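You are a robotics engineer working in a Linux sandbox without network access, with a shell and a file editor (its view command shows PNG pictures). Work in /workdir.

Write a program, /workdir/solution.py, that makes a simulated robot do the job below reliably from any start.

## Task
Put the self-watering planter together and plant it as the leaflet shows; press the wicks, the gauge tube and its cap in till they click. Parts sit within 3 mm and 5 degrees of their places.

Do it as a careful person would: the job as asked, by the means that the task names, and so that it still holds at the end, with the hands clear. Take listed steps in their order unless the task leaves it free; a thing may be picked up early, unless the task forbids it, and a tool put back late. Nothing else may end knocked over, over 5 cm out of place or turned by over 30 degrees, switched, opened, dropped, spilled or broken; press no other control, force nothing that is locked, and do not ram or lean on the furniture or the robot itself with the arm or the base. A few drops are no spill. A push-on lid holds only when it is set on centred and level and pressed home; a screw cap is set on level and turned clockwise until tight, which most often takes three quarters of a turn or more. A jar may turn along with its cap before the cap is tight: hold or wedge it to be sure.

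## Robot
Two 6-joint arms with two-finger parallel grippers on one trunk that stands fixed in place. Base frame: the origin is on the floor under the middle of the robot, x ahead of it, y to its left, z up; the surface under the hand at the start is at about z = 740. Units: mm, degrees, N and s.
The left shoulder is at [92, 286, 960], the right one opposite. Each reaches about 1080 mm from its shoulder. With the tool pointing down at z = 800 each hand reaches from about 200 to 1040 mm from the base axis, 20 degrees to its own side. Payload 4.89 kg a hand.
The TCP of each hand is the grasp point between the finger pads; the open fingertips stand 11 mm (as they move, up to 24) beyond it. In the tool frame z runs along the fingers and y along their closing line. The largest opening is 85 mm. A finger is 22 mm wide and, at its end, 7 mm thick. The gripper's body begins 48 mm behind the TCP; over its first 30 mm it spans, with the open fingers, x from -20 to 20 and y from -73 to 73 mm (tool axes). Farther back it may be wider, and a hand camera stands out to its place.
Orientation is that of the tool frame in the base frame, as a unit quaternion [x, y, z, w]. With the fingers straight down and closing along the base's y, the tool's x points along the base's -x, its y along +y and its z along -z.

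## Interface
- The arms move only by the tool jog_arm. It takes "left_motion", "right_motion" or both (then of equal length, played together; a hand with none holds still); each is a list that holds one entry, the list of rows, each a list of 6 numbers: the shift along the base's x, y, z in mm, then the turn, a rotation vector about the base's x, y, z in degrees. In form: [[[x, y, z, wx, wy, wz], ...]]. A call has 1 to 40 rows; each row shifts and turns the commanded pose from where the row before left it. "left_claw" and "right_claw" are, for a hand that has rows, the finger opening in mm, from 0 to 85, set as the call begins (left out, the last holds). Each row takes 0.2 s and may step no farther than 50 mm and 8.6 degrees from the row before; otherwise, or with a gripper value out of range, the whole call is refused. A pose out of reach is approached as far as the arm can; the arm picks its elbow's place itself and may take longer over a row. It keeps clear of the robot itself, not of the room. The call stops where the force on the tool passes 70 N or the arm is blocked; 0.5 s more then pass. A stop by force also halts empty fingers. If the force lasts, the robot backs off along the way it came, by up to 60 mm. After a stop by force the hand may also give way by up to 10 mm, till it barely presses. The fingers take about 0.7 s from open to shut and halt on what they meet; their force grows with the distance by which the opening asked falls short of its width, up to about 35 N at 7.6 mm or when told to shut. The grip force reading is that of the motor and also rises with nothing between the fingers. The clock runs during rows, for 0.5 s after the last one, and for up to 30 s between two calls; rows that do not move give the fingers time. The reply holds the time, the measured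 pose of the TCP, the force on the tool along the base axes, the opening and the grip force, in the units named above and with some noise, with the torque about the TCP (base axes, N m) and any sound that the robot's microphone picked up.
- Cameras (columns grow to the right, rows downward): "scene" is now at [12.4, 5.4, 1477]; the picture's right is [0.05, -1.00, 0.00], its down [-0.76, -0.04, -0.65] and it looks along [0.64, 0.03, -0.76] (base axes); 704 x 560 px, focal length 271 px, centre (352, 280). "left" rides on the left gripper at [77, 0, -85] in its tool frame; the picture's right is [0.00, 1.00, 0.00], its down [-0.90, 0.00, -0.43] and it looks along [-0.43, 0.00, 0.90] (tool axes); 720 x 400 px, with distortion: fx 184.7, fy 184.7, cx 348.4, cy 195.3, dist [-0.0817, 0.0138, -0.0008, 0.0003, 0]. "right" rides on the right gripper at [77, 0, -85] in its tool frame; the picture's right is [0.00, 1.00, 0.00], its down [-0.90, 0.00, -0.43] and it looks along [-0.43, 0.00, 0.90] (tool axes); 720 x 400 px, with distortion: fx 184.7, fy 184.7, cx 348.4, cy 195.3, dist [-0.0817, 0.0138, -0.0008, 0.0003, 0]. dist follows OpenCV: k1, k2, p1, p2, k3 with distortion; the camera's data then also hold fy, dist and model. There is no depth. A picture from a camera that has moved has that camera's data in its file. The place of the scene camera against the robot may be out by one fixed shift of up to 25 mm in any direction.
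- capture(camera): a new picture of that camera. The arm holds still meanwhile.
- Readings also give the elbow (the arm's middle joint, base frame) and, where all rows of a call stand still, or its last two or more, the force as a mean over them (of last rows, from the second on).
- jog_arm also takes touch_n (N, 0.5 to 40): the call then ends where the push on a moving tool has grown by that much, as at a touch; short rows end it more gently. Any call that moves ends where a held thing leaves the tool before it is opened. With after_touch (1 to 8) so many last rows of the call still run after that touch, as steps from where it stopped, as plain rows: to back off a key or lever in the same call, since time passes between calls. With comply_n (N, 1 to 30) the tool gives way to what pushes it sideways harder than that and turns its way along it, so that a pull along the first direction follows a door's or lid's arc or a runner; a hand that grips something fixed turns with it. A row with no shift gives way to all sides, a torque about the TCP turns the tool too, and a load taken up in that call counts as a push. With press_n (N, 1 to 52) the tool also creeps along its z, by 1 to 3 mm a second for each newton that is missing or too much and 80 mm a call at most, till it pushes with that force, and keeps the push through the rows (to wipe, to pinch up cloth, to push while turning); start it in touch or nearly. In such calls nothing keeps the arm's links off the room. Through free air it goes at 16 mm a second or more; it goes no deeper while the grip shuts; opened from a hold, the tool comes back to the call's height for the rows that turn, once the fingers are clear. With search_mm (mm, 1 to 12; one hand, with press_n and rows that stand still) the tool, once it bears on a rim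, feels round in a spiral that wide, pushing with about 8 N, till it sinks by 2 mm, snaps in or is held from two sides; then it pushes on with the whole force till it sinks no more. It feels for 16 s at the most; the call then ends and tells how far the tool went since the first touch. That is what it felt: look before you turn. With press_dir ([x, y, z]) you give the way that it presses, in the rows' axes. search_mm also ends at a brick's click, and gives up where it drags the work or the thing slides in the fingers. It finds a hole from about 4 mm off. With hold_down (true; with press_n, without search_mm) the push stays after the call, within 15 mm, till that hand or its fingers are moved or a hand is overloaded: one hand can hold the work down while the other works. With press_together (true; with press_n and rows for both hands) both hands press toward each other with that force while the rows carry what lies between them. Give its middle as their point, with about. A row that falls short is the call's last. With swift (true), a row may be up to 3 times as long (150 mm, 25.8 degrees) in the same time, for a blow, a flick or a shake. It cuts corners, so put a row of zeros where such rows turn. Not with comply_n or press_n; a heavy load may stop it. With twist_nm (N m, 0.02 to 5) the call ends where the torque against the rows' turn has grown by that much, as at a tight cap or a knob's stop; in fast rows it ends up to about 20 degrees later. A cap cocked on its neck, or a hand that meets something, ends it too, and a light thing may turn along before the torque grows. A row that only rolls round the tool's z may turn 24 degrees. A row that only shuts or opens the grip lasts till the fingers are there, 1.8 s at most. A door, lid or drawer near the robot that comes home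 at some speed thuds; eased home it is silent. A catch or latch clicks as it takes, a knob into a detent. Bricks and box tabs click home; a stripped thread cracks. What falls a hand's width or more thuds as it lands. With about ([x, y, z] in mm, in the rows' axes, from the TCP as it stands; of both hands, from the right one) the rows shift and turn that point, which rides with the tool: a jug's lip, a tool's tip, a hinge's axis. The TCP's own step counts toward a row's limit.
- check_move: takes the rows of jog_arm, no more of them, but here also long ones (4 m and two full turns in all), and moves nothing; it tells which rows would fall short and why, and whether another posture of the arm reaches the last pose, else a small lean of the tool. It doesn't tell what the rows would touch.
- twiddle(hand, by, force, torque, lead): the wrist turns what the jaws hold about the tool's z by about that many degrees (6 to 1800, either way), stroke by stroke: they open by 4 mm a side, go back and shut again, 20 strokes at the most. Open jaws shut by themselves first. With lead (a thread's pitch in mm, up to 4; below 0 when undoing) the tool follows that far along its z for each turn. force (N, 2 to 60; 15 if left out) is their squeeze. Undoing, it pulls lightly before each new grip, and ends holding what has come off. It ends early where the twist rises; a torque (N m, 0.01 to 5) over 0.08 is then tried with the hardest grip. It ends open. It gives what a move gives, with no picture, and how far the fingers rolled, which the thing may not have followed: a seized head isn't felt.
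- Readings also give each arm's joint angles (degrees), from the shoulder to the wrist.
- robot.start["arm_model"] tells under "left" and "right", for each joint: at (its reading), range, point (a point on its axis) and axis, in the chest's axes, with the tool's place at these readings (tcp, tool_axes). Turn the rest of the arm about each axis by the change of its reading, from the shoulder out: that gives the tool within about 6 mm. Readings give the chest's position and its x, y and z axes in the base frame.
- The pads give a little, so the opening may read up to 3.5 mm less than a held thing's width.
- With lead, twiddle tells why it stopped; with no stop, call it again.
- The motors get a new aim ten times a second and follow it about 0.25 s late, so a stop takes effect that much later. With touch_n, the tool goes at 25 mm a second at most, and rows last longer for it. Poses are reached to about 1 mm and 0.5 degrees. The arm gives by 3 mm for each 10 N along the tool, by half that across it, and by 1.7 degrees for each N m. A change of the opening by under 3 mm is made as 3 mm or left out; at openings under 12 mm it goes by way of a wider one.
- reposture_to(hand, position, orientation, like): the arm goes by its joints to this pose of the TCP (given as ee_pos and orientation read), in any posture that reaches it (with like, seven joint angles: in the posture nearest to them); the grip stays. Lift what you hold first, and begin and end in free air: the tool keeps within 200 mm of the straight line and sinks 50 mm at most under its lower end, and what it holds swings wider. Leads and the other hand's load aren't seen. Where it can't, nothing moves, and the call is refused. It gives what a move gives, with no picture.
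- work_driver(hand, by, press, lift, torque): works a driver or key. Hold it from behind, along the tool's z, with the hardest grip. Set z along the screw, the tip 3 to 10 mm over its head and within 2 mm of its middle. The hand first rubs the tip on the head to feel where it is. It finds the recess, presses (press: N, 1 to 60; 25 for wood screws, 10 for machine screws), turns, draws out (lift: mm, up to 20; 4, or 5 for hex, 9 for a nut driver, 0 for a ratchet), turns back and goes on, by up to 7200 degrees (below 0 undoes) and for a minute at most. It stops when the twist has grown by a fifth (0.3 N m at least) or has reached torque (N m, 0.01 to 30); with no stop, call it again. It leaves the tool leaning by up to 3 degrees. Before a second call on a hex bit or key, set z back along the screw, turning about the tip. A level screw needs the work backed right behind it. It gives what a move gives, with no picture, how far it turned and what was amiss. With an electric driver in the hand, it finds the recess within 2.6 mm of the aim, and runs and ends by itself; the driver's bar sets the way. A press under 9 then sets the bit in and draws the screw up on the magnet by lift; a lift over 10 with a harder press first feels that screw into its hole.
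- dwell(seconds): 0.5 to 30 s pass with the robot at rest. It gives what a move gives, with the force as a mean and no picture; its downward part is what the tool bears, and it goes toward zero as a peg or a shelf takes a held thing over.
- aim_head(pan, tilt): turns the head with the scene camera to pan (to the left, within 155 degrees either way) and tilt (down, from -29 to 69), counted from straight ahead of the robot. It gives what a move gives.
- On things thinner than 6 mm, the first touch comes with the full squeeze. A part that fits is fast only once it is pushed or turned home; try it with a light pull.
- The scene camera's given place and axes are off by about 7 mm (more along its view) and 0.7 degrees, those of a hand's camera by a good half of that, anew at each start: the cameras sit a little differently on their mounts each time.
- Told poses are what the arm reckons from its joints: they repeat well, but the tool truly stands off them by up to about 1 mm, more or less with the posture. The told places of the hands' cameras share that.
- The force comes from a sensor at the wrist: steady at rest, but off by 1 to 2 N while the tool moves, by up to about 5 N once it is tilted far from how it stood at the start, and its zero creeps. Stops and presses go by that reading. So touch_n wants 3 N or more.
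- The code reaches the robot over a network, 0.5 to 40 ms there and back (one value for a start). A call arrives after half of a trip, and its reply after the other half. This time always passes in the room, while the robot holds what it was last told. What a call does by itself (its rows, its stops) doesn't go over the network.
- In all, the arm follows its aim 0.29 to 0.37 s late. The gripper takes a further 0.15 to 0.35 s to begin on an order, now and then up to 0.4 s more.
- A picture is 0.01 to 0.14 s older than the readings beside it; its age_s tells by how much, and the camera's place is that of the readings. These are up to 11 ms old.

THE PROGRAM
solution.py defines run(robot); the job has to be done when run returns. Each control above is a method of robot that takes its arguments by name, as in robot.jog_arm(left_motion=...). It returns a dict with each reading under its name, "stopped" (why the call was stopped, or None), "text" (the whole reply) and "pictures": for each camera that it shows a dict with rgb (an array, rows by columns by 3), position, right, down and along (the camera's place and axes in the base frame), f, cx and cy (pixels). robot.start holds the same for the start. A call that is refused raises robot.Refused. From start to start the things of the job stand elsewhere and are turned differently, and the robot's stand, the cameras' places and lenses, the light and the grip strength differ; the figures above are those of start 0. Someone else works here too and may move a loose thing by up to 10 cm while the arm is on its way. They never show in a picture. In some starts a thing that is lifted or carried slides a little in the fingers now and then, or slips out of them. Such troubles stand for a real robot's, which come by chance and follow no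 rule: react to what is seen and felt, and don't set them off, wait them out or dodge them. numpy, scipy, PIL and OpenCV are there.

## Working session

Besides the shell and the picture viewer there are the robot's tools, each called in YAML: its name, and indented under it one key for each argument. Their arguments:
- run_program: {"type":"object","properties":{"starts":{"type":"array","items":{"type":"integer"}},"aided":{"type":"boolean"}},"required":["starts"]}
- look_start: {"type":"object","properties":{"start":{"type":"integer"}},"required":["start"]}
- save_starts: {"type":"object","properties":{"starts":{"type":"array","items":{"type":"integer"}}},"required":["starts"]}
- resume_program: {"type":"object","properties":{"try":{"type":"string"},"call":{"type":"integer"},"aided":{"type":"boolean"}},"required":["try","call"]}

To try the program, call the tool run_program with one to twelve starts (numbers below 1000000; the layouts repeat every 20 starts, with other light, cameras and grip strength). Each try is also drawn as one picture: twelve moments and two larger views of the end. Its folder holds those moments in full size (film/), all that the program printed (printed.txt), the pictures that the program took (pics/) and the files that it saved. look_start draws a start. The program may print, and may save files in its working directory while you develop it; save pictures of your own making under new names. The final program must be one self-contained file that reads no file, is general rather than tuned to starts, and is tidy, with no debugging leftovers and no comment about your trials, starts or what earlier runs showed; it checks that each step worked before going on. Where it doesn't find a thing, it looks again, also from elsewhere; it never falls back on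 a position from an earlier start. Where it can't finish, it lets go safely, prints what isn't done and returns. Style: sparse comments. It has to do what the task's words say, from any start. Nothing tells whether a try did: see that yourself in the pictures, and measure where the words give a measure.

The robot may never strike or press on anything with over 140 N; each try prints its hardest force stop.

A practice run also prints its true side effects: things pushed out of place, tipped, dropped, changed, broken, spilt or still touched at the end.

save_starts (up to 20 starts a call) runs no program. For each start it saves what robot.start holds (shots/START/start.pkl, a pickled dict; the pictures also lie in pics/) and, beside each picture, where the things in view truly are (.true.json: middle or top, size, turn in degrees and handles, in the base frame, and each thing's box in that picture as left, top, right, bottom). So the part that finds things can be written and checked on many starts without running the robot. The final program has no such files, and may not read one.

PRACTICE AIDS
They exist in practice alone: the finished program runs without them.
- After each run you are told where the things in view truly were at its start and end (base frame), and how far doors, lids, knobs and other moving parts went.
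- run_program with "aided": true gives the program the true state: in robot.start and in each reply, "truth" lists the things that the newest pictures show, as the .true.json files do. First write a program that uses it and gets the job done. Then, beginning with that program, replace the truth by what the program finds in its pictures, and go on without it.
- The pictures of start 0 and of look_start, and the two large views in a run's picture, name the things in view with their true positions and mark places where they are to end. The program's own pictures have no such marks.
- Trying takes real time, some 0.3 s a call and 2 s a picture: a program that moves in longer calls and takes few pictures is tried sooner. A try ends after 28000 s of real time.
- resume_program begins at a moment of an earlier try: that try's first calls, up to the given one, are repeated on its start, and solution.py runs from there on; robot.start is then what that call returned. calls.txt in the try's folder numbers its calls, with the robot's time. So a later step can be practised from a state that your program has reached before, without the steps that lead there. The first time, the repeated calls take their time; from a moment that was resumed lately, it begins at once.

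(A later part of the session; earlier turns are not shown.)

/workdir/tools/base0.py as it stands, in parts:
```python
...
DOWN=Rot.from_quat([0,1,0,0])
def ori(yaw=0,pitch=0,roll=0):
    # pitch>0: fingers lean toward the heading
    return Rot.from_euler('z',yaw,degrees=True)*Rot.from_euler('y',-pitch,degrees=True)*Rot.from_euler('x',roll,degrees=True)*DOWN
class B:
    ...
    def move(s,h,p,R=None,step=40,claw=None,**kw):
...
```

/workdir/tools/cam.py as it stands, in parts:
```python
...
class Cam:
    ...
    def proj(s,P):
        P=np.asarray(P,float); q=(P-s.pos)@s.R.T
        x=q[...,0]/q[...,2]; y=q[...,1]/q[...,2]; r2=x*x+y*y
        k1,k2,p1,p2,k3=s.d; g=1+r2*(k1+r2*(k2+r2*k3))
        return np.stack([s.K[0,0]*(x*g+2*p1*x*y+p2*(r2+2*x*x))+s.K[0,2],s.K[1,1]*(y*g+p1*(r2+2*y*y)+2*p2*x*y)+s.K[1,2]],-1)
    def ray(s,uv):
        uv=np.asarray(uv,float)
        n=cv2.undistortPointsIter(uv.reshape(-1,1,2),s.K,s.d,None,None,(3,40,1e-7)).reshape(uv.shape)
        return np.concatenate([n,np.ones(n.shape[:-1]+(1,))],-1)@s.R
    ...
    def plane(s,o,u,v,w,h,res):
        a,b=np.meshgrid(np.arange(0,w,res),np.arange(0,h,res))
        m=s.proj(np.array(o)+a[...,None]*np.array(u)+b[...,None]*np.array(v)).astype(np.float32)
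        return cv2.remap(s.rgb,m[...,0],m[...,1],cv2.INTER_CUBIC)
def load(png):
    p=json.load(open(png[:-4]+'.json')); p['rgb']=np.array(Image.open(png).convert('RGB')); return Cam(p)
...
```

```bash
cd /workdir; head -42 runs/005_start9/printed.txt | cut -c1-120; cat > /tmp/ba.py <<'E'
import sys; sys.path.insert(0,'tools')
from cam import *
import glob,time
from scipy.optimize import least_squares
from scipy.spatial.transform import Rotation as Rot
def feats(c):
    g=cv2.cvtColor(c.rgb,cv2.COLOR_RGB2GRAY)
    m=np.full(g.shape,255,np.uint8)
    cv2.fillPoly(m,[np.array([(20,400),(160,255),(270,205),(300,210),(300,300),(400,300),(400,210),(430,205),(540,255),(690,400)])],0)
    k,d=cv2.SIFT_create(1500,contrastThreshold=0.015,enable_precise_upscale=True).detectAndCompute(g,m)
    uv=np.array([p.pt for p in k]); r=c.ray(uv)@c.R.T
    return r/np.linalg.norm(r,axis=1,keepdims=True),d
def ba(cs,extra=False):
    F=[feats(c) for c in cs]; bf=cv2.BFMatcher()
    I=[];J=[];A=[];Bv=[]
    for i in range(len(cs)):
        for j in range(i):
            for m,n in bf.knnMatch(F[i][1],F[j][1],k=2):
                if m.distance<0.75*n.distance: I.append(i);J.append(j);A.append(F[i][0][m.queryIdx]);Bv.append(F[j][0][m.trainIdx])
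    I,J,A,Bv=map(np.array,(I,J,A,Bv))
    R=np.array([c.R for c in cs]); P=np.array([c.pos for c in cs])
    def res(x):
        Q=Rot.from_rotvec(x[3:6],degrees=True).as_matrix()
        Rr=np.einsum('nji,jk->nik',R,Q); p=P+np.einsum('nji,j->ni',R,x[:3])
        if len(x)>6:
            e=x[6:].reshape(-1,6); p=p+e[:,:3]; Rr=Rot.from_rotvec(e[:,3:],degrees=True).as_matrix()@Rr
        a=np.einsum('nij,nj->ni',Rr[I],A); b=np.einsum('nij,nj->ni',Rr[J],Bv); t=p[I]-p[J]
        ta=np.cross(t,a); tb=np.cross(t,b)
        r=(ta*b).sum(1)/np.sqrt((ta**2).sum(1)+(tb**2).sum(1)+1e-9)*185
        return np.r_[r,x[6:]*np.tile([.5,.5,.5,3,3,3],(len(x)-6)//6)]
    x=np.zeros(6)
    for s in (3,1,0.3):
        x=least_squares(res,x,loss='cauchy',f_scale=s).x
    r=res(x); print(len(r),(abs(r)<1).sum(),'med',np.median(abs(r)).round(3),x.round(2))
    if extra:
        x2=least_squares(res,np.r_[x,np.zeros(6*len(cs))],loss='cauchy',f_scale=.3).x
        print(np.median(abs(res(x2))).round(3),x2[:6].round(2)); print(x2[6:].reshape(-1,6).std(0).round(2))
    return x
if __name__=='__main__':
  for run in ('005_start9','005_start3'):
    for h in ('left','right'):
        cs=[load(f) for f in sorted(glob.glob(f'runs/{run}/pics/*{h}.png'))[1:13]]
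        t=time.time(); ba(cs,True); print(time.time()-t)
        ba(cs[0::2]); ba(cs[1::2]); ba(cs[:6]); ba(cs[6:])
E
python3 /tmp/ba.py
```

```text
(520, 330, 1010) 3.8 [520.2, 329.7, 1009.8] [0.001, 1.0, 0.001, 0.001] [-0.5, -0.2, 0.8] [-5.5, -2.7, 0.0, 112.5, 109.9,
  still 4.8 [520.6, 329.8, 1010.0] [0.001, 1.0, 0.0, 0.0] [-0.8, -0.3, 0.9] [-5.5, -2.6, 0.0, 112.3, 109.7, 90.0, -5.6]
(700, 330, 1010) 6.4 [699.7, 330.1, 1009.9] [0.001, 1.0, 0.0, -0.002] [-1.0, 0.2, 0.9] [-4.0, 21.4, 0.0, 83.9, 105.1, 90
  still 7.4 [699.7, 330.1, 1009.6] [0.001, 1.0, 0.0, 0.0] [-0.8, -0.3, 0.7] [-4.0, 21.3, 0.0, 84.1, 105.4, 90.0, -4.0]
(760, 60, 1000) 9.4 [759.7, 59.6, 1000.4] [-0.002, 1.0, 0.0, -0.001] [-0.6, -0.5, 1.3] [17.5, 42.2, 0.0, 52.5, 94.6, 90.
  still 10.4 [759.8, 60.2, 1000.3] [-0.004, 1.0, -0.001, -0.001] [-0.2, -0.7, 0.8] [17.4, 42.2, 0.0, 52.6, 94.7, 89.9, 1
(640, 100, 950) 12.7 [640.1, 99.8, 949.9] [0.501, 0.866, 0.001, 0.003] [-1.0, -0.6, 0.6] [17.3, 25.9, 0.0, 86.7, 112.9, 
  still 13.7 [640.2, 99.7, 949.8] [0.5, 0.866, 0.001, 0.002] [-1.0, -0.7, 0.8] [17.3, 26.0, 0.0, 86.6, 112.8, 90.1, -42.
(620, 100, 950) 15.9 [619.9, 99.9, 949.7] [0.867, 0.498, 0.0, -0.001] [-1.0, 0.3, 1.2] [17.8, 23.9, 0.0, 89.7, 113.5, 90
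  still 16.9 [620.1, 99.9, 949.6] [0.867, 0.499, 0.0, -0.002] [-0.9, 0.0, 1.1] [17.8, 24.0, 0.0, 89.6, 113.4, 90.1, -102
(600, 100, 950) 19.3 [599.9, 100.2, 949.7] [0.488, 0.845, 0.111, -0.187] [-0.3, 0.3, 0.8] [24.0, 33.7, 0.0, 72.6, 85.6, 
  still 20.3 [599.9, 100.0, 950.0] [0.489, 0.845, 0.11, -0.188] [-0.1, 0.4, 1.4] [24.0, 33.7, 0.0, 72.4, 85.5, 104.6, -3
(550, 60, 950) 22.9 [549.4, 60.4, 950.3] [-0.003, 0.975, -0.002, 0.221] [-1.4, 0.0, 0.5] [28.2, 14.7, 0.0, 113.2, 150.8,
  still 23.9 [549.5, 60.2, 950.1] [-0.001, 0.976, -0.001, 0.22] [-1.2, -0.2, 0.5] [28.2, 14.8, 0.0, 113.2, 150.7, 101.6,
(650, 60, 950) 25.9 [650.7, 60.2, 949.5] [-0.001, 0.976, 0.001, -0.22] [-1.4, -0.4, 1.0] [17.6, 43.4, 0.0, 55.2, 74.3, 8
  still 26.9 [650.9, 60.3, 949.4] [-0.001, 0.976, 0.001, -0.219] [-1.3, -0.3, 1.2] [17.6, 43.4, 0.0, 55.2, 74.4, 82.7, 1
(620, 60, 950) 29.3 [620.0, 59.6, 950.5] [-0.501, 0.865, -0.001, 0.001] [-0.7, 0.5, 0.3] [21.2, 26.3, 0.0, 85.9, 112.5, 
  still 30.3 [619.9, 59.6, 950.3] [-0.5, 0.866, 0.0, 0.001] [-0.3, 0.4, 0.5] [21.2, 26.4, 0.0, 85.9, 112.4, 90.0, 81.2]
(620, 60, 950) 32.5 [620.0, 59.7, 950.4] [0.866, -0.501, 0.0, -0.001] [-1.1, 0.1, 1.0] [21.2, 26.5, 0.0, 85.7, 112.1, 90
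  still 33.5 [620.0, 59.7, 950.5] [0.866, -0.501, 0.0, -0.001] [-1.2, 0.0, 1.1] [21.2, 26.5, 0.0, 85.7, 112.1, 90.1, 141
(620, 60, 950) 36.0 [620.2, 59.6, 949.8] [-0.488, 0.846, 0.11, 0.187] [-0.2, -0.3, 1.1] [30.0, 29.4, 0.0, 84.9, 114.1, 1
  still 37.0 [620.1, 59.6, 949.6] [-0.488, 0.845, 0.109, 0.188] [-0.2, -0.3, 1.2] [30.1, 29.4, 0.0, 84.9, 114.1, 115.1, 
(560, 60, 920) 39.4 [559.7, 60.1, 920.4] [0.0, 1.0, 0.001, 0.001] [0.0, -0.1, 0.6] [23.2, 22.0, 0.0, 97.3, 119.3, 90.1, 
  still 40.4 [559.7, 60.1, 920.4] [-0.001, 1.0, 0.001, 0.001] [0.0, -0.2, 0.4] [23.2, 22.0, 0.0, 97.2, 119.3, 90.1, 23.3
60 60.4 0.1
40 40.3 0.0
20 20.5 0.1
0 0.0 25.5
  drift 52.4 [559.7, 60.1, 920.4] [-0.001, 1.0, 0.001, 0.001] [0.1, -0.1, 0.6] [23.2, 22.0, 0.0, 97.2, 119.3, 90.1, 23.3
  drift 53.4 [559.7, 60.1, 920.4] [-0.001, 1.0, 0.001, 0.001] [-0.1, -0.3, 0.5] [23.2, 22.0, 0.0, 97.2, 119.3, 90.1, 23.
  drift 54.4 [559.7, 60.1, 920.4] [-0.001, 1.0, 0.001, 0.001] [0.0, -0.2, 0.5] [23.2, 22.0, 0.0, 97.2, 119.3, 90.1, 23.3
  drift 55.4 [559.8, 60.1, 920.4] [-0.001, 1.0, 0.001, 0.001] [-0.2, -0.2, 0.4] [23.2, 22.0, 0.0, 97.2, 119.3, 90.1, 23.
  drift 56.4 [559.7, 60.1, 920.4] [-0.001, 1.0, 0.001, 0.001] [0.0, -0.2, 0.6] [23.2, 22.0, 0.0, 97.2, 119.3, 90.1, 23.3
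  .3 57.6 [559.7, 60.1, 920.4] [-0.001, 1.0, 0.001, 0.001] [-0.1, -0.2, 0.6] [23.2, 22.0, 0.0, 97.2, 119.3, 90.1, 23.3]
  .3 58.8 [559.7, 60.1, 920.4] [-0.001, 1.0, 0.001, 0.001] [0.0, -0.2, 0.5] [23.2, 22.0, 0.0, 97.2, 119.3, 90.1, 23.3]
  .3 60.0 [560.8, 60.3, 919.4] [-0.001, 1.0, 0.001, 0.001] [-0.1, -0.6, 0.6] [23.2, 22.2, 0.0, 97.2, 119.3, 90.1, 23.3]
  .3 61.2 [560.8, 60.3, 919.4] [-0.001, 1.0, 0.001, 0.001] [-0.2, -0.6, 0.7] [23.2, 22.2, 0.0, 97.2, 119.3, 90.1, 23.3]
  .3 62.4 [560.8, 60.3, 919.4] [-0.001, 1.0, 0.001, 0.001] [-0.2, -0.4, 0.8] [23.2, 22.2, 0.0, 97.2, 119.3, 90.1, 23.3]
(520, -330, 1010) 68.0 [519.8, -329.6, 1010.3] [0.0, 1.0, -0.002, -0.002] [-0.1, -0.3, 0.1] [-5.4, -2.5, 0.0, 112.2, 109
  still 69.0 [520.0, -330.1, 1010.2] [0.0, 1.0, 0.0, 0.0] [0.1, -0.2, 0.1] [-5.5, -2.7, 0.0, 112.4, 109.7, 90.0, -5.5]
(700, -330, 1010) 70.6 [700.8, -329.8, 1009.8] [0.0, 1.0, 0.0, -0.002] [0.1, -0.2, 0.5] [-3.9, 21.5, 0.0, 83.8, 105.1, 9
  still 71.6 [700.4, -330.1, 1009.7] [0.0, 1.0, 0.0, 0.0] [0.3, -0.1, 0.4] [-4.0, 21.3, 0.0, 84.1, 105.4, 90.0, -3.9]
3563 1193 med 10.138 [  3.41  -3.01 -11.15  -0.22   0.3   -0.15]
8.399 [  2.78  -3.85 -11.5   -0.29   0.27  -0.05]
[1.79 0.73 2.2  0.07 0.45 0.12]
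2.5743439197540283
919 378 med 4.957 [  3.64  -3.29 -11.34  -0.3    0.29  -0.21]
692 138 med 10.515 [ 16.56   4.12 -19.78   1.05  -0.86  -1.03]
783 269 med 9.031 [  3.54  -3.84 -11.04  -0.35   0.25  -0.14]
900 300 med 12.138 [  3.86  -4.11 -10.74  -0.38   0.25  -0.31]
3214 965 med 11.6 [-4.72  0.6  -0.36  0.04 -0.23  0.26]
10.312 [-4.77 -0.08  0.95  0.04 -0.22  0.28]
[2.15 0.31 1.66 0.04 0.52 0.04]
2.3824353218078613
964 356 med 7.116 [-5.21  0.52  0.07  0.06 -0.16  0.31]
578 95 med 11.427 [-24.82  17.68 -11.67   2.77   2.97   2.36]
620 187 med 10.718 [-4.91  0.68 -0.45  0.08 -0.2   0.27]
862 157 med 10.85 [-28.41  20.12 -16.     3.15   3.06  -1.65]
3752 1152 med 12.359 [ 0.85  2.49 -5.19 -0.42 -0.04  0.22]
11.532 [ 0.49  3.26 -4.93 -0.26  0.01  0.27]
[0.77 0.31 0.89 0.04 0.15 0.06]
3.335928440093994
1070 397 med 7.706 [ 0.6   2.32 -5.33 -0.45  0.03  0.17]
696 122 med 12.874 [ 27.05   8.25 -10.48   1.86  -2.2   -2.  ]
817 234 med 11.995 [-0.12  2.54 -5.05 -0.43  0.07  0.22]
927 309 med 12.3 [ 0.75  2.94 -6.61 -0.26  0.03  0.23]
2188 666 med 11.969 [-0.74 -3.06 -3.08  0.02 -0.06  0.07]
10.09 [ 0.54 -2.51 -3.95  0.06 -0.27  0.17]
[0.55 1.03 1.79 0.07 0.17 0.1 ]
2.531079053878784
669 269 med 6.336 [-0.68 -3.18 -3.6  -0.04 -0.04  0.01]
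345 62 med 13.175 [-20.48 -11.1  -21.09  -1.8    2.85  -0.42]
455 118 med 11.99 [ -4.69  -5.1  -13.86  -1.29   0.18  -0.1 ]
547 195 med 7.455 [-8.27 -4.68 -3.28 -0.5   1.23  0.08]
```

```bash
cd /workdir; python3 - <<'E'
s=open('/tmp/ba.py').read()
s=s.replace("    def res(x):\n","""    a=np.einsum('nji,nj->ni',R[I],A); b=np.einsum('nji,nj->ni',R[J],Bv); t=P[J]-P[I]
    n=np.cross(a,b); nn=(n*n).sum(1)+1e-9
    da=(np.cross(t,b)*n).sum(1)/nn; db=(np.cross(t,a)*n).sum(1)/nn
    X=P[I]+a*da[:,None]; gap=np.abs((t*n).sum(1))/np.sqrt(nn)
    ok=(gap<20)&(da>120)&(db>120)&(X[:,2]>715)&(X[:,2]<1020)&(da<800)
    I,J,A,Bv=I[ok],J[ok],A[ok],Bv[ok]
    def res(x):
""")
open('/tmp/ba.py','w').write(s)
E
python3 /tmp/ba.py
```

```text
1463 1124 med 0.252 [  3.46  -3.05 -10.99  -0.22   0.29  -0.15]
0.208 [  3.47  -3.41 -10.13  -0.22   0.34  -0.12]
[0.16 0.24 0.43 0.05 0.03 0.03]
1.5840306282043457
461 374 med 0.234 [  3.51  -3.11 -11.36  -0.27   0.3   -0.18]
232 163 med 0.299 [  3.8   -3.73 -11.89  -0.33   0.24  -0.09]
319 245 med 0.257 [  3.49  -3.49 -10.93  -0.3    0.27  -0.14]
381 293 med 0.227 [  3.32  -4.01 -10.47  -0.37   0.34  -0.32]
1222 930 med 0.279 [-4.84  0.75 -0.25  0.07 -0.21  0.26]
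0.23 [-5.03  0.96 -0.14  0.12 -0.15  0.24]
[0.13 0.13 0.26 0.02 0.03 0.02]
1.236424207687378
453 353 med 0.245 [-4.86  0.7  -0.1   0.08 -0.19  0.27]
179 122 med 0.353 [-5.25 -1.7  -1.5  -0.44 -0.08 -0.  ]
244 183 med 0.253 [-4.93  0.86 -0.44  0.11 -0.21  0.28]
337 271 med 0.24 [-6.1   0.59 -0.06  0.05 -0.    0.26]
1438 1104 med 0.251 [ 1.15  2.59 -5.09 -0.4  -0.08  0.22]
0.215 [ 1.15  3.17 -5.08 -0.33 -0.06  0.22]
[0.27 0.25 0.21 0.03 0.03 0.04]
1.3532793521881104
501 392 med 0.249 [ 0.96  2.21 -4.96 -0.44 -0.01  0.14]
208 154 med 0.212 [ 0.92  3.57 -5.18 -0.29 -0.07  0.21]
290 217 med 0.303 [ 1.02  2.94 -5.61 -0.4  -0.08  0.19]
394 302 med 0.247 [ 0.44  2.74 -6.45 -0.27  0.08  0.2 ]
867 641 med 0.287 [-0.69 -3.29 -3.21 -0.01 -0.06  0.06]
0.224 [-0.5  -2.06 -3.56  0.14 -0.09  0.16]
[0.16 0.19 0.34 0.03 0.04 0.05]
0.8899900913238525
316 266 med 0.233 [-0.5  -3.01 -3.74 -0.02 -0.06 -0.01]
125 74 med 0.554 [-1.07 -2.81 -2.38  0.13 -0.04  0.08]
164 125 med 0.282 [-0.34 -3.54 -1.86  0.04 -0.11  0.07]
253 189 med 0.252 [-0.96 -3.07 -4.03  0.02 -0.01  0.04]
```

```bash
cd /workdir; cat >> tools/cam.py <<'E'
from scipy.spatial.transform import Rotation as Rot
def fix(c,x):
    x=np.asarray(x,float)
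    c.pos=c.pos+c.R.T@x[:3]; c.R=(c.R.T@Rot.from_rotvec(x[3:6],degrees=True).as_matrix()).T
    return c
def grid(im,x0,y0,sc,step,flip=False):
    im=np.ascontiguousarray(im); h,w=im.shape[:2]
    for x in range(int(np.ceil(x0/step)*step),int(x0+w/sc),step):
        u=int((x-x0)*sc); cv2.line(im,(u,0),(u,8),(255,0,0),1); cv2.putText(im,str(x),(u+1,20),0,0.4,(255,0,0),1)
    for y in range(int(np.ceil(y0/step)*step),int(y0+h/sc),step):
        u=int((y-y0)*sc); cv2.line(im,(0,u),(8,u),(255,0,0),1); cv2.putText(im,str(y),(10,u+4),0,0.4,(255,0,0),1)
    return im
E
cat > /tmp/t.py <<'E'
import sys; sys.path.insert(0,'tools')
from cam import *
import glob
cs=[load(f) for f in sorted(glob.glob(f'runs/005_start9/pics/*right.png'))[1:]]
g=np.percentile([c.rgb for c in cs[:12]],70,axis=0)
g=(255*(g/255)**0.5).astype(np.uint8)
im=cv2.resize(g[205:,20:380],None,fx=4,fy=4,interpolation=cv2.INTER_CUBIC)
im=grid(im,20-.375,205-.375,4,20)
o=[(255*(c.rgb[150:,170:530]/255)**.6).astype(np.uint8) for c in cs[12:16]]
Image.fromarray(np.vstack([im,np.hstack(o)])).save('v/a.png')
r=pickle.load(open('runs/005_start9/shot_20.pkl','rb'))
import os
for i in (17,20,22,25):
    r=pickle.load(open(f'runs/005_start9/shot_{i}.pkl','rb')); c=Cam(r['pictures']['right']); R=Rot.from_quat(r['right_orientation'])
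    print(R.inv().apply(c.pos-r['right_ee_pos']).round(2),R.inv().apply(c.R).round(4).tolist())
E
python3 /tmp/t.py
```

```text
Traceback (most recent call last):
  File "/tmp/t.py", line 14, in <module>
    r=pickle.load(open(f'runs/005_start9/shot_{i}.pkl','rb')); c=Cam(r['pictures']['right']); R=Rot.from_quat(r['right_orientation'])
                                                                                                              ~^^^^^^^^^^^^^^^^^^^^^
KeyError: 'right_orientation'
```

View /workdir/v/a.png

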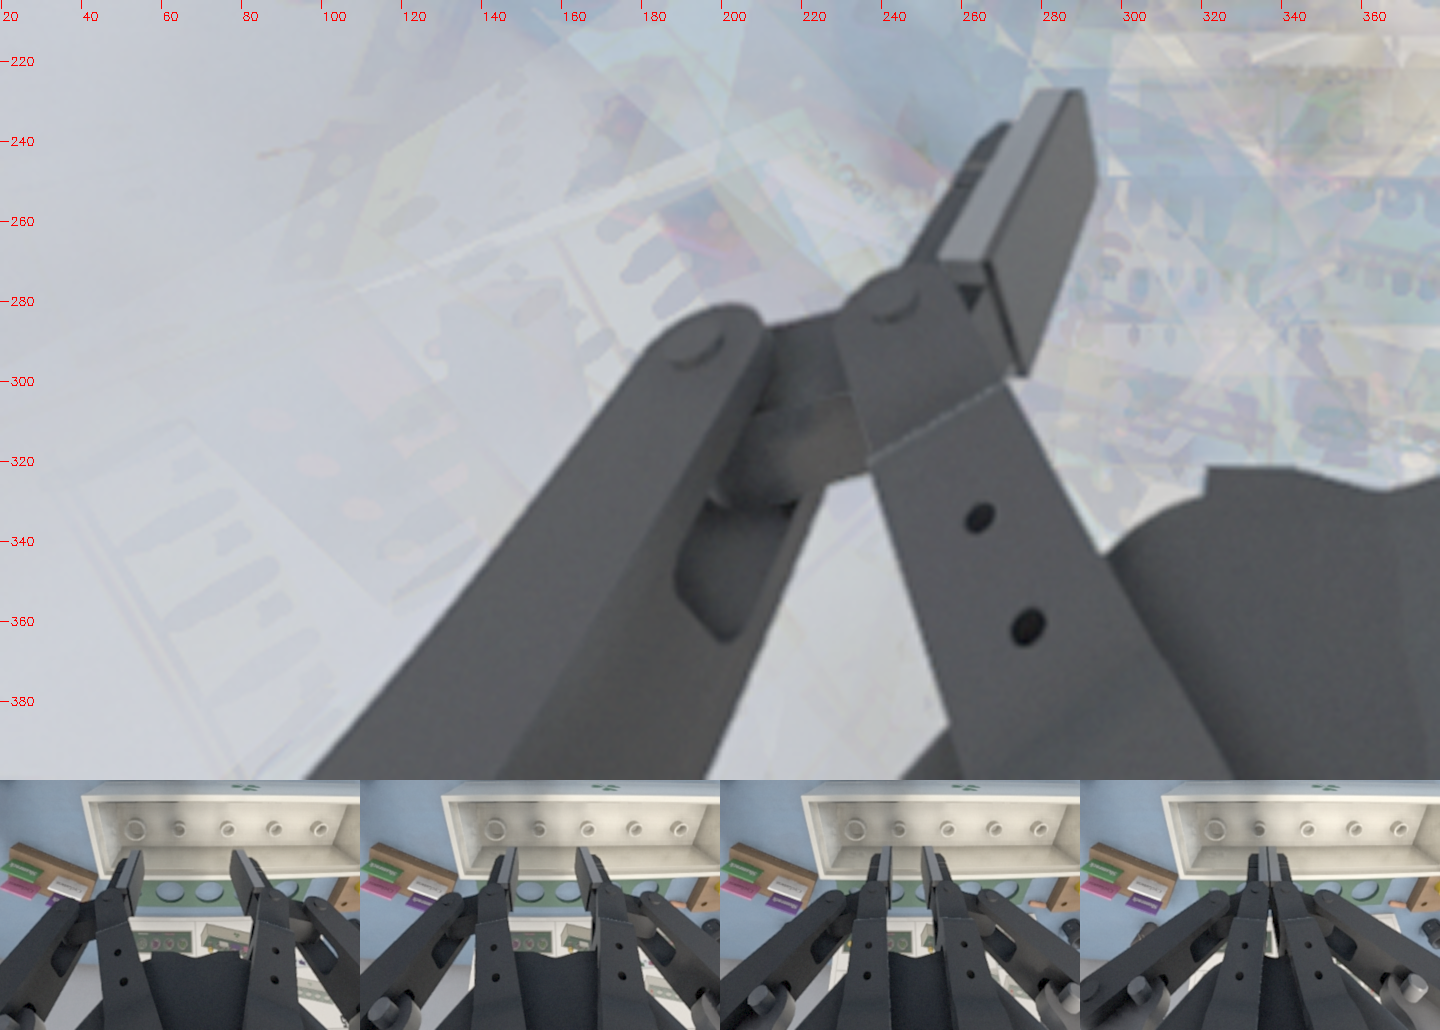

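```bash
cd /workdir; cat > tools/gripfit.py <<'E'
import sys; sys.path.insert(0,'tools'); sys.path.insert(0,'/tmp')
from cam import *
import glob
from ba import ba
from scipy.optimize import least_squares
from scipy.ndimage import map_coordinates, gaussian_filter, gaussian_filter1d
np.set_printoptions(suppress=True,linewidth=150)
def toolcam(rgb):
    return Cam(dict(rgb=rgb,position=[77,0,-85],right=[0,1,0],down=[-0.9025,0,-0.4306],along=[-0.4306,0,0.9025],f=184.7,cx=348.4,cy=195.3,dist=[-0.0817,0.0138,-0.0008,0.0003,0]))
for i in (17,20,22,25): pass
for s in range(3):
    r=pickle.load(open(f'shots/{s}/start.pkl','rb'))
    for h in('left','right'):
        c=Cam(r['pictures'][h]); R=Rot.from_quat(r[h+'_orientation']); print(R.inv().apply(c.pos-r[h+'_ee_pos']).round(2),R.inv().apply(c.R).round(4).tolist())
data=[]
for run in ('005_start9','005_start3'):
    for h in ('left','right'):
        cs=[load(f) for f in sorted(glob.glob(f'runs/{run}/pics/*{h}.png'))[1:13]]
        data.append((np.percentile([c.rgb.mean(2) for c in cs],70,axis=0),ba(cs)))
pickle.dump(data,open('v/gripdata.pkl','wb'))
c=fix(toolcam(None),data[1][1])
def onx(uv,x):
    r=c.ray(uv); return c.pos+r*(x-c.pos[0])/r[0]
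for a,b,x in [((100,395),(177,296),13.5),((198,395),(224,331),-13.5),((239,327),(255,380),19.5),((273,303),(293,339),19.5),((293,254),(277.5,296),-11),((280,227),(288,227),11),((247,268),(265,241),7),((324,321.3),(341,321.3),11),((213,286),(228,282.5),7)]:
    print(onx(a,x).round(1),onx(b,x).round(1))
print(c.proj([[11,-42.6,11],[-11,-42.6,11],[11,42.6,11]]))
E
cp /tmp/ba.py tools/ba.py; python3 tools/gripfit.py
```

```text
[ 77.1   -0.05 -84.7 ] [[-0.0001, 1.0, -0.0011], [-0.9025, -0.0005, -0.4306], [-0.4306, 0.001, 0.9025]]
[ 76.8    0.62 -85.4 ] [[-0.0002, 1.0, -0.0006], [-0.9025, -0.0005, -0.4307], [-0.4307, 0.0005, 0.9025]]
[ 76.6  -0.3 -84.3] [[-0.0001, 1.0, 0.001], [-0.9022, 0.0004, -0.4314], [-0.4314, -0.0009, 0.9022]]
[ 77.    -0.58 -85.7 ] [[0.0015, 1.0, 0.0012], [-0.902, 0.0018, -0.4317], [-0.4317, -0.0005, 0.902]]
[ 76.7  -0.2 -84.3] [[-0.0002, 1.0, -0.0022], [-0.9021, -0.0011, -0.4315], [-0.4315, 0.0019, 0.9021]]
[ 77.   -0.6 -85.5] [[-0.0002, 1.0, -0.0018], [-0.9025, -0.001, -0.4307], [-0.4307, 0.0016, 0.9025]]
1463 1124 med 0.252 [  3.46  -3.05 -10.99  -0.22   0.29  -0.15]
1222 930 med 0.279 [-4.84  0.75 -0.25  0.07 -0.21  0.26]
1438 1104 med 0.251 [ 1.15  2.59 -5.09 -0.4  -0.08  0.22]
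867 641 med 0.287 [-0.69 -3.29 -3.21 -0.01 -0.06  0.06]
[ 13.5 -67.9 -70.1] [ 13.5 -71.7 -43.5]
[-13.5 -59.6 -63.6] [-13.5 -62.8 -41.7]
[ 19.5 -37.6 -56.4] [ 19.5 -27.5 -68.5]
[ 19.5 -30.1 -48.2] [ 19.5 -20.6 -59. ]
[-11.  -42.5   7.3] [-11.  -42.6 -24.2]
[ 11.  -47.4   7.1] [ 11.  -42.4   7.2]
[  7.  -55.1 -22.2] [  7.  -54.3  -1.5]
[ 11.  -13.7 -49. ] [ 11.   -7.8 -49. ]
[  7.  -65.8 -33.3] [  7.  -59.9 -31.1]
[[289.41757942 223.46441753]
 [294.29770975 250.16197445]
 [424.12571309 222.77442676]]
```

```bash
cd /workdir; cat > /tmp/t.py <<'E'
import sys; sys.path.insert(0,'tools')
from cam import *
import glob,re
np.set_printoptions(suppress=True,linewidth=150)
for run in ('005_start9','005_start3'):
  L=[l for l in open(f'runs/{run}/printed.txt') if l.startswith('  still')]
  fs=sorted(glob.glob(f'runs/{run}/pics/*left.png'))[1:13]+sorted(glob.glob(f'runs/{run}/pics/*right.png'))[1:13]
  for l,f in list(zip(L,fs))[::2]:
    a=[eval(x) for x in re.findall(r'\[[^\]]*\]',l)]; c=load(f); R=Rot.from_quat(a[1])
    M=np.array([[0,1,0],[-0.9025,0,-0.4306],[-0.4306,0,0.9025]])
    Rt=Rot.from_matrix(c.R.T@M)
    print(a[0],(c.pos-Rt.apply([77,0,-85])-a[0]).round(2),(Rt*R.inv()).as_rotvec(degrees=True).round(2))
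def toolcam(rgb):
    return Cam(dict(rgb=rgb,position=[77,0,-85],right=[0,1,0],down=[-0.9025,0,-0.4306],along=[-0.4306,0,0.9025],f=184.7,cx=348.4,cy=195.3,dist=[-0.0817,0.0138,-0.0008,0.0003,0]))
c=fix(toolcam(None),[-4.84,0.75,-0.25,0.07,-0.21,0.26])
for uv in [(289.7,227.3),(294.5,250),(276.5,299),(267,270)]:
    r=c.ray(uv); print(c.pos+r*(-42.6-c.pos[1])/r[1])
E
python3 /tmp/t.py
```

```text
[520.6, 329.8, 1010.0] [ 0.09  0.68 -1.7 ] [-0.01  0.07  0.11]
[759.8, 60.2, 1000.3] [ 0.49  0.54 -1.69] [ 0.04  0.03 -0.05]
[620.1, 99.9, 949.6] [-0.52 -0.32 -1.7 ] [-0.04  0.01  0.12]
[549.5, 60.2, 950.1] [ 0.91  0.61 -0.97] [-0.05  0.01  0.05]
[619.9, 59.6, 950.3] [ 0.12  1.   -1.63] [-0.08 -0.04  0.06]
[620.1, 59.6, 949.6] [-0.06  1.52 -1.09] [-0.    0.11  0.07]
[520.0, -330.1, 1010.2] [0.57 0.81 0.58] [-0.    0.02  0.01]
[760.0, -60.0, 999.9] [0.26 1.12 0.47] [-0.01  0.03  0.03]
[620.4, -100.1, 949.2] [-0.13  0.76  0.69] [-0.04 -0.01  0.09]
[549.3, -60.5, 950.5] [0.52 0.71 0.28] [-0.08  0.03  0.07]
[619.8, -60.0, 950.1] [0.22 0.52 0.64] [0.01 0.12 0.1 ]
[619.9, -60.5, 950.3] [0.28 0.64 0.77] [ 0.03  0.08 -0.01]
[520.1, 330.6, 1009.7] [ 0.06  0.19 -0.63] [-0.06  0.14  0.03]
[759.7, 60.3, 1001.2] [ 0.17  0.54 -1.  ] [-0.09  0.11 -0.04]
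[620.6, 99.9, 949.8] [-0.08  0.32 -0.37] [-0.06  0.15 -0.  ]
[550.1, 60.8, 950.3] [ 0.54  0.33 -0.45] [-0.09  0.04 -0.03]
[620.0, 60.5, 950.0] [ 0.05  0.44 -0.62] [-0.13  0.05 -0.04]
[620.0, 59.8, 950.1] [ 0.33  0.81 -0.68] [-0.09  0.04 -0.08]
[519.8, -329.9, 1009.6] [0.53 0.32 0.25] [-0.06  0.12 -0.06]
[760.3, -60.0, 1000.5] [0.4  0.36 0.12] [-0.09  0.13  0.03]
[620.5, -100.1, 950.1] [0.33 0.27 0.4 ] [-0.06  0.1  -0.07]
[549.3, -60.1, 949.9] [0.38 0.18 0.28] [-0.13  0.11 -0.  ]
[619.5, -60.0, 949.9] [0.36 0.02 0.31] [-0.13  0.11 -0.05]
[619.4, -60.2, 949.9] [ 0.59 -0.16  0.49] [-0.05  0.08  0.  ]
[  8.53405552 -42.6         10.30788365]
[-11.22753725 -42.6         11.3933842 ]
[-11.20888247 -42.6        -25.78163093]
[ 10.45798651 -42.6        -26.18637104]
```

```bash
cd /workdir; cat > tools/geo.py <<'E'
import sys; sys.path.insert(0,'tools')
from cam import *
import glob
np.set_printoptions(suppress=True,linewidth=150,precision=2)
XL=[3.46,-3.05,-10.99,-0.22,0.29,-0.15]; XR=[-4.84,0.75,-0.25,0.07,-0.21,0.26]
def L(n,run='004_start9'):
    f=glob.glob(f'runs/{run}/pics/{n:03d}_*.png')[0]
    return fix(load(f),XL if 'left' in f else XR)
def ortho(c,o,yaw,z,x0,x1,y0,y1,sc=4,step=10,g=1):
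    a=np.radians(yaw); u=np.array([np.cos(a),np.sin(a),0]); v=np.array([-u[1],u[0],0])
    im=c.plane(np.array([o[0],o[1],z])+x0*u+y0*v,u,v,x1-x0,y1-y0,1/sc)
    return grid((255*(im/255)**g).astype(np.uint8),x0,y0,sc,step)
def side(c,o,z0,z1,w=40,sc=4,step=10,g=1,u=None):
    if u is None:
        d=np.array([o[0],o[1],0])-c.pos; d[2]=0; d/=np.linalg.norm(d); u=np.array([d[1],-d[0],0])
    im=c.plane(np.array([o[0],o[1],z1])-w*np.array(u),u,[0,0,-1],2*w,z1-z0,1/sc)
    return grid((255*(im/255)**g).astype(np.uint8),-w,-(z1-740),sc,step)
def stack(rows,name='v/a.png'):
    R=[]
    for r in rows:
        h=max(i.shape[0] for i in r); R.append(np.hstack([np.pad(i,((0,h-i.shape[0]),(0,2),(0,0))) for i in r]))
    w=max(r.shape[1] for r in R)
    Image.fromarray(np.vstack([np.pad(r,((0,2),(0,w-r.shape[1]),(0,0))) for r in R])).save(name)
E
cat > /tmp/t.py <<'E'
import sys; sys.path.insert(0,'tools')
from geo import *
stack([[ortho(L(42),(595,20),-90,815,-200,200,-65,65,3.5)],[ortho(L(42),(595,20),-90,760,-200,200,-20,40,3.5)],[ortho(L(45),(595,20),-90,760,-200,200,-20,40,3.5)],[ortho(L(35),(732,3),-90,746,-200,200,-60,60,3.5)],[ortho(L(35),(732,3),-90,765,-200,200,-60,-15,3.5)]])
E
python3 /tmp/t.py
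```

```text
(no output)
```

View /workdir/v/a.png

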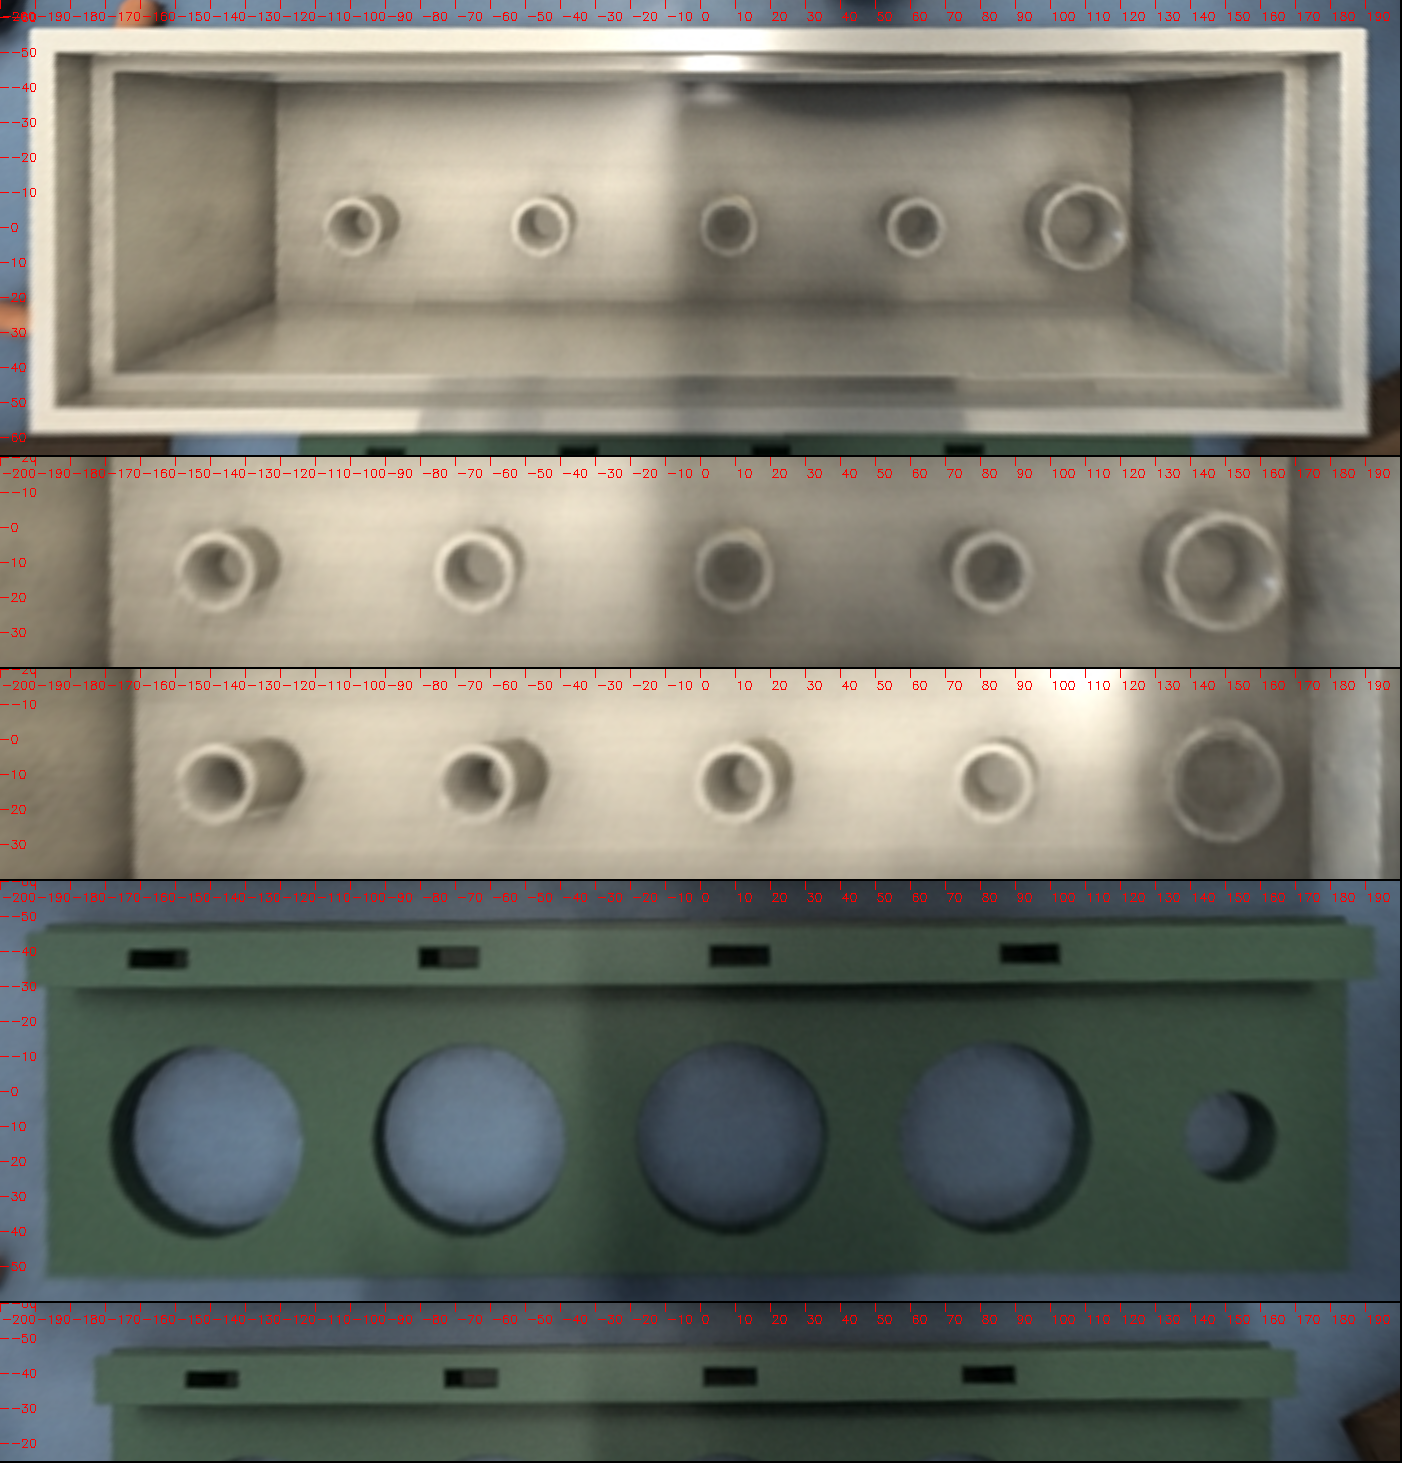

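```bash
cd /workdir; cat > /tmp/t.py <<'E'
import sys; sys.path.insert(0,'tools')
from geo import *
for n in (58,60,62,65,67,54,49,47): print(n,L(n).pos)
stack([[ortho(L(58),(750,345),-90,755,-110,110,-55,55,3),ortho(L(47),(710,-298),-116,757,-85,85,-55,55,3,g=.7)],
[side(L(60),(725,345),735,860,25,4),side(L(60),(725,405),735,870,25,4),side(L(60),(725,285),735,790,25,4),side(L(67),(449,178),735,800,40,4,g=.6),side(L(54),(417,-200),735,850,30,4,g=.6),side(L(67),(488,-50),735,850,30,4,g=.6)],
[ortho(L(62),(650,302),-81,746,-30,30,-15,15,8),ortho(L(65),(449,178),0,784,-35,35,-35,35,5,g=.5),side(L(49),(708,-252),740,800,35,5,u=[np.cos(np.radians(-116)),np.sin(np.radians(-116)),0]),side(L(38),(775,420),740,800,15,5)]])
E
python3 /tmp/t.py
```

```text
58 [663.05 373.46 997.63]
60 [579.61 373.72 921.34]
62 [583.22 303.47 906.71]
65 [392.09 183.09 927.37]
67 [320.03 181.74 873.46]
54 [ 300.45 -204.74  881.25]
49 [ 580.31 -292.64  900.98]
47 [ 601.26 -295.14  941.41]
```

View /workdir/v/a.png

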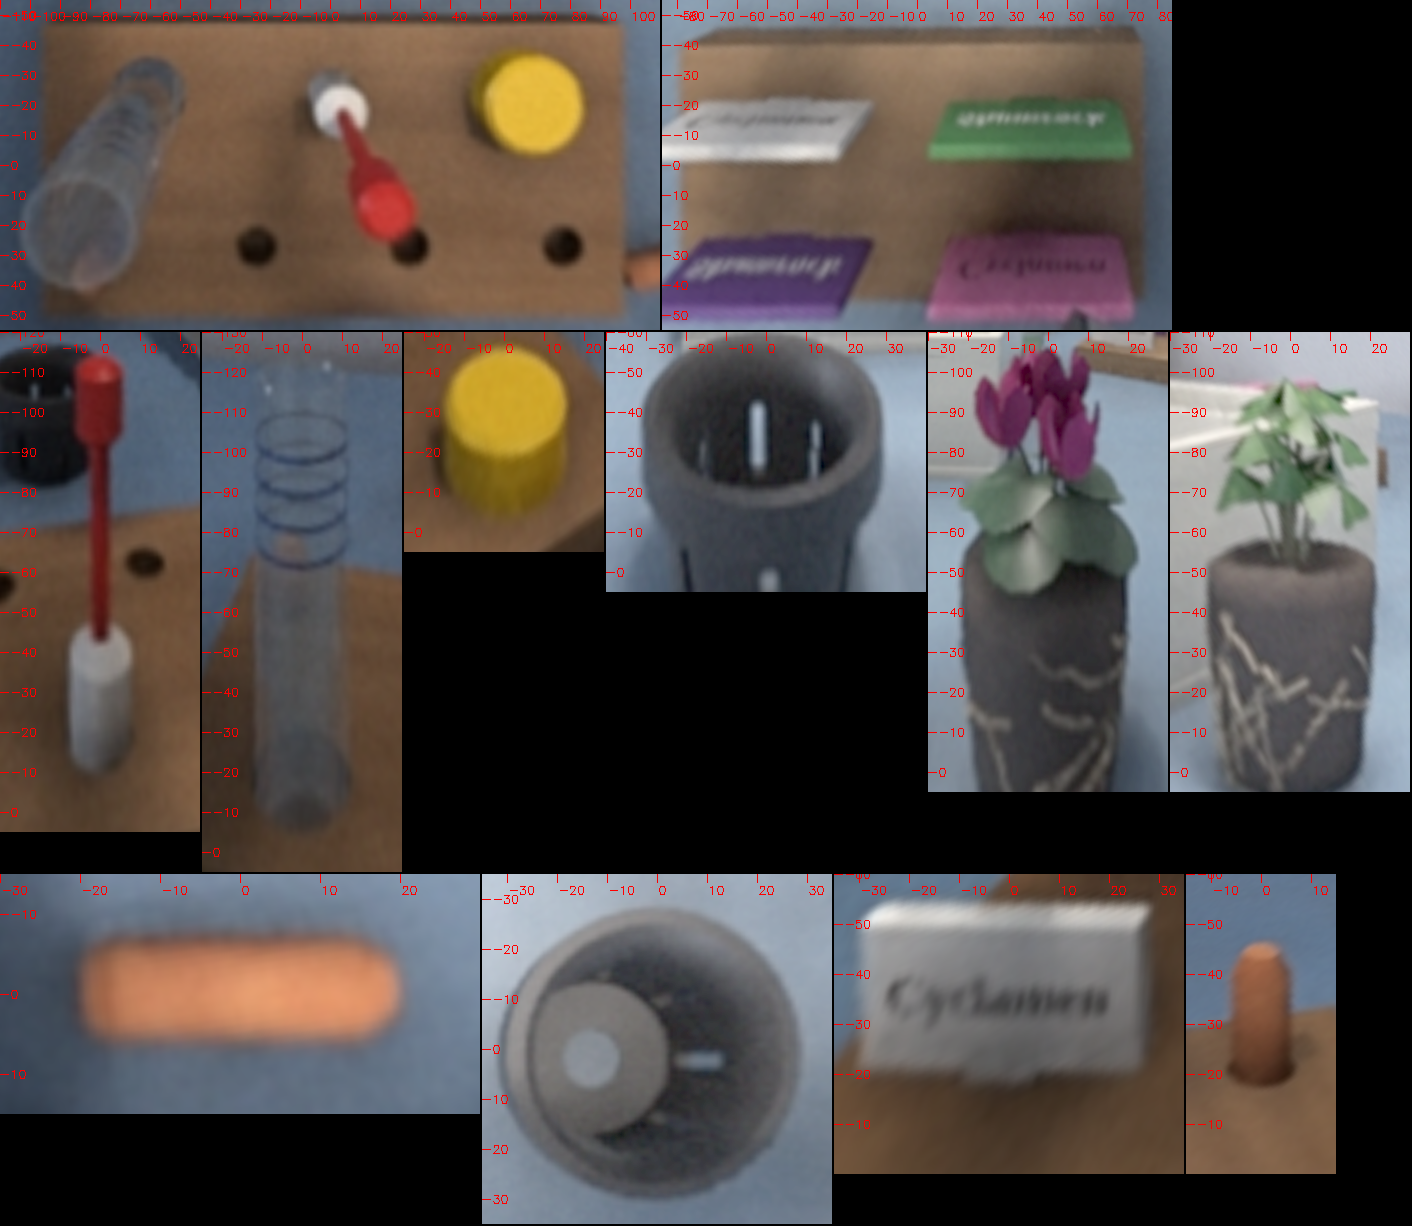

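```bash
cd /workdir; cat tools/base0.py > solution.py; cat >> solution.py <<'E'
def run(robot):
    b=B(robot)
    def jog(h,rows,**k):
        b.last=robot.jog_arm(**{h+'_motion':[rows]},**k); return b.last
    Z=[0]*6
    def show(h,t): print(t,b.last['time_s'],b.last[h+'_ee_pos'],(Rot.from_quat(b.last[h+'_orientation'])*DOWN.inv()).as_rotvec(degrees=True).round(1),b.last[h+'_wrist_force'],b.last['stopped'])
    h='left'
    b.move(h,[370,30,900],ori(0),claw=0); jog(h,[Z]*2); show(h,'a')
    for i in range(6): jog(h,[[0,0,-2,0,0,0],Z]); show(h,'dz2')
    for i in range(3): jog(h,[[0,0,-2,0,0,0]]*5+[Z]); show(h,'dz10')
    for i in range(3): jog(h,[[1.2,0,0,0,0,0],Z]); show(h,'dx1.2')
    for i in range(4): jog(h,[[0,0.4,2,0,0,0],[0,0,-2,0,0,0],Z]); show(h,'dy.4')
    for h,pts in (('left',[(370,30),(400,400)]),('right',[(370,-30),(400,-400)])):
      for x,y in pts:
        b.move(h,[x,y,900],ori(0),claw=0)
        b.move(h,[x,y,775],ori(0),claw=0); jog(h,[Z]*2); show(h,'hover')
        t=time.time()
        jog(h,[[0,0,-1,0,0,0]]*20,touch_n=4); show(h,'touch');print(time.time()-t)
        if x==370 and h=='left': print(b.last['text'])
        jog(h,[Z]*3); show(h,'rest')
        for i in range(3): jog(h,[[0,0,-1.5,0,0,0],Z,Z]); show(h,'push')
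        jog(h,[[0,0,10,0,0,0],Z,Z]); show(h,'up10')
        b.move(h,[x,y,920])
      b.move(h,[450,y,1050])
    r=jog(h,[[0,0,-5,0,0,0]],touch_n=4)
    b.move(h,[400,-400,775]); jog(h,[Z]*3)
    jog(h,[Z]*15,press_n=15); show(h,'press'); print(b.last['text'], list(b.last))
    jog(h,[Z]*3); show(h,'rest')
    b.move(h,[400,-400,900])
E
```

```text
(no output)
```

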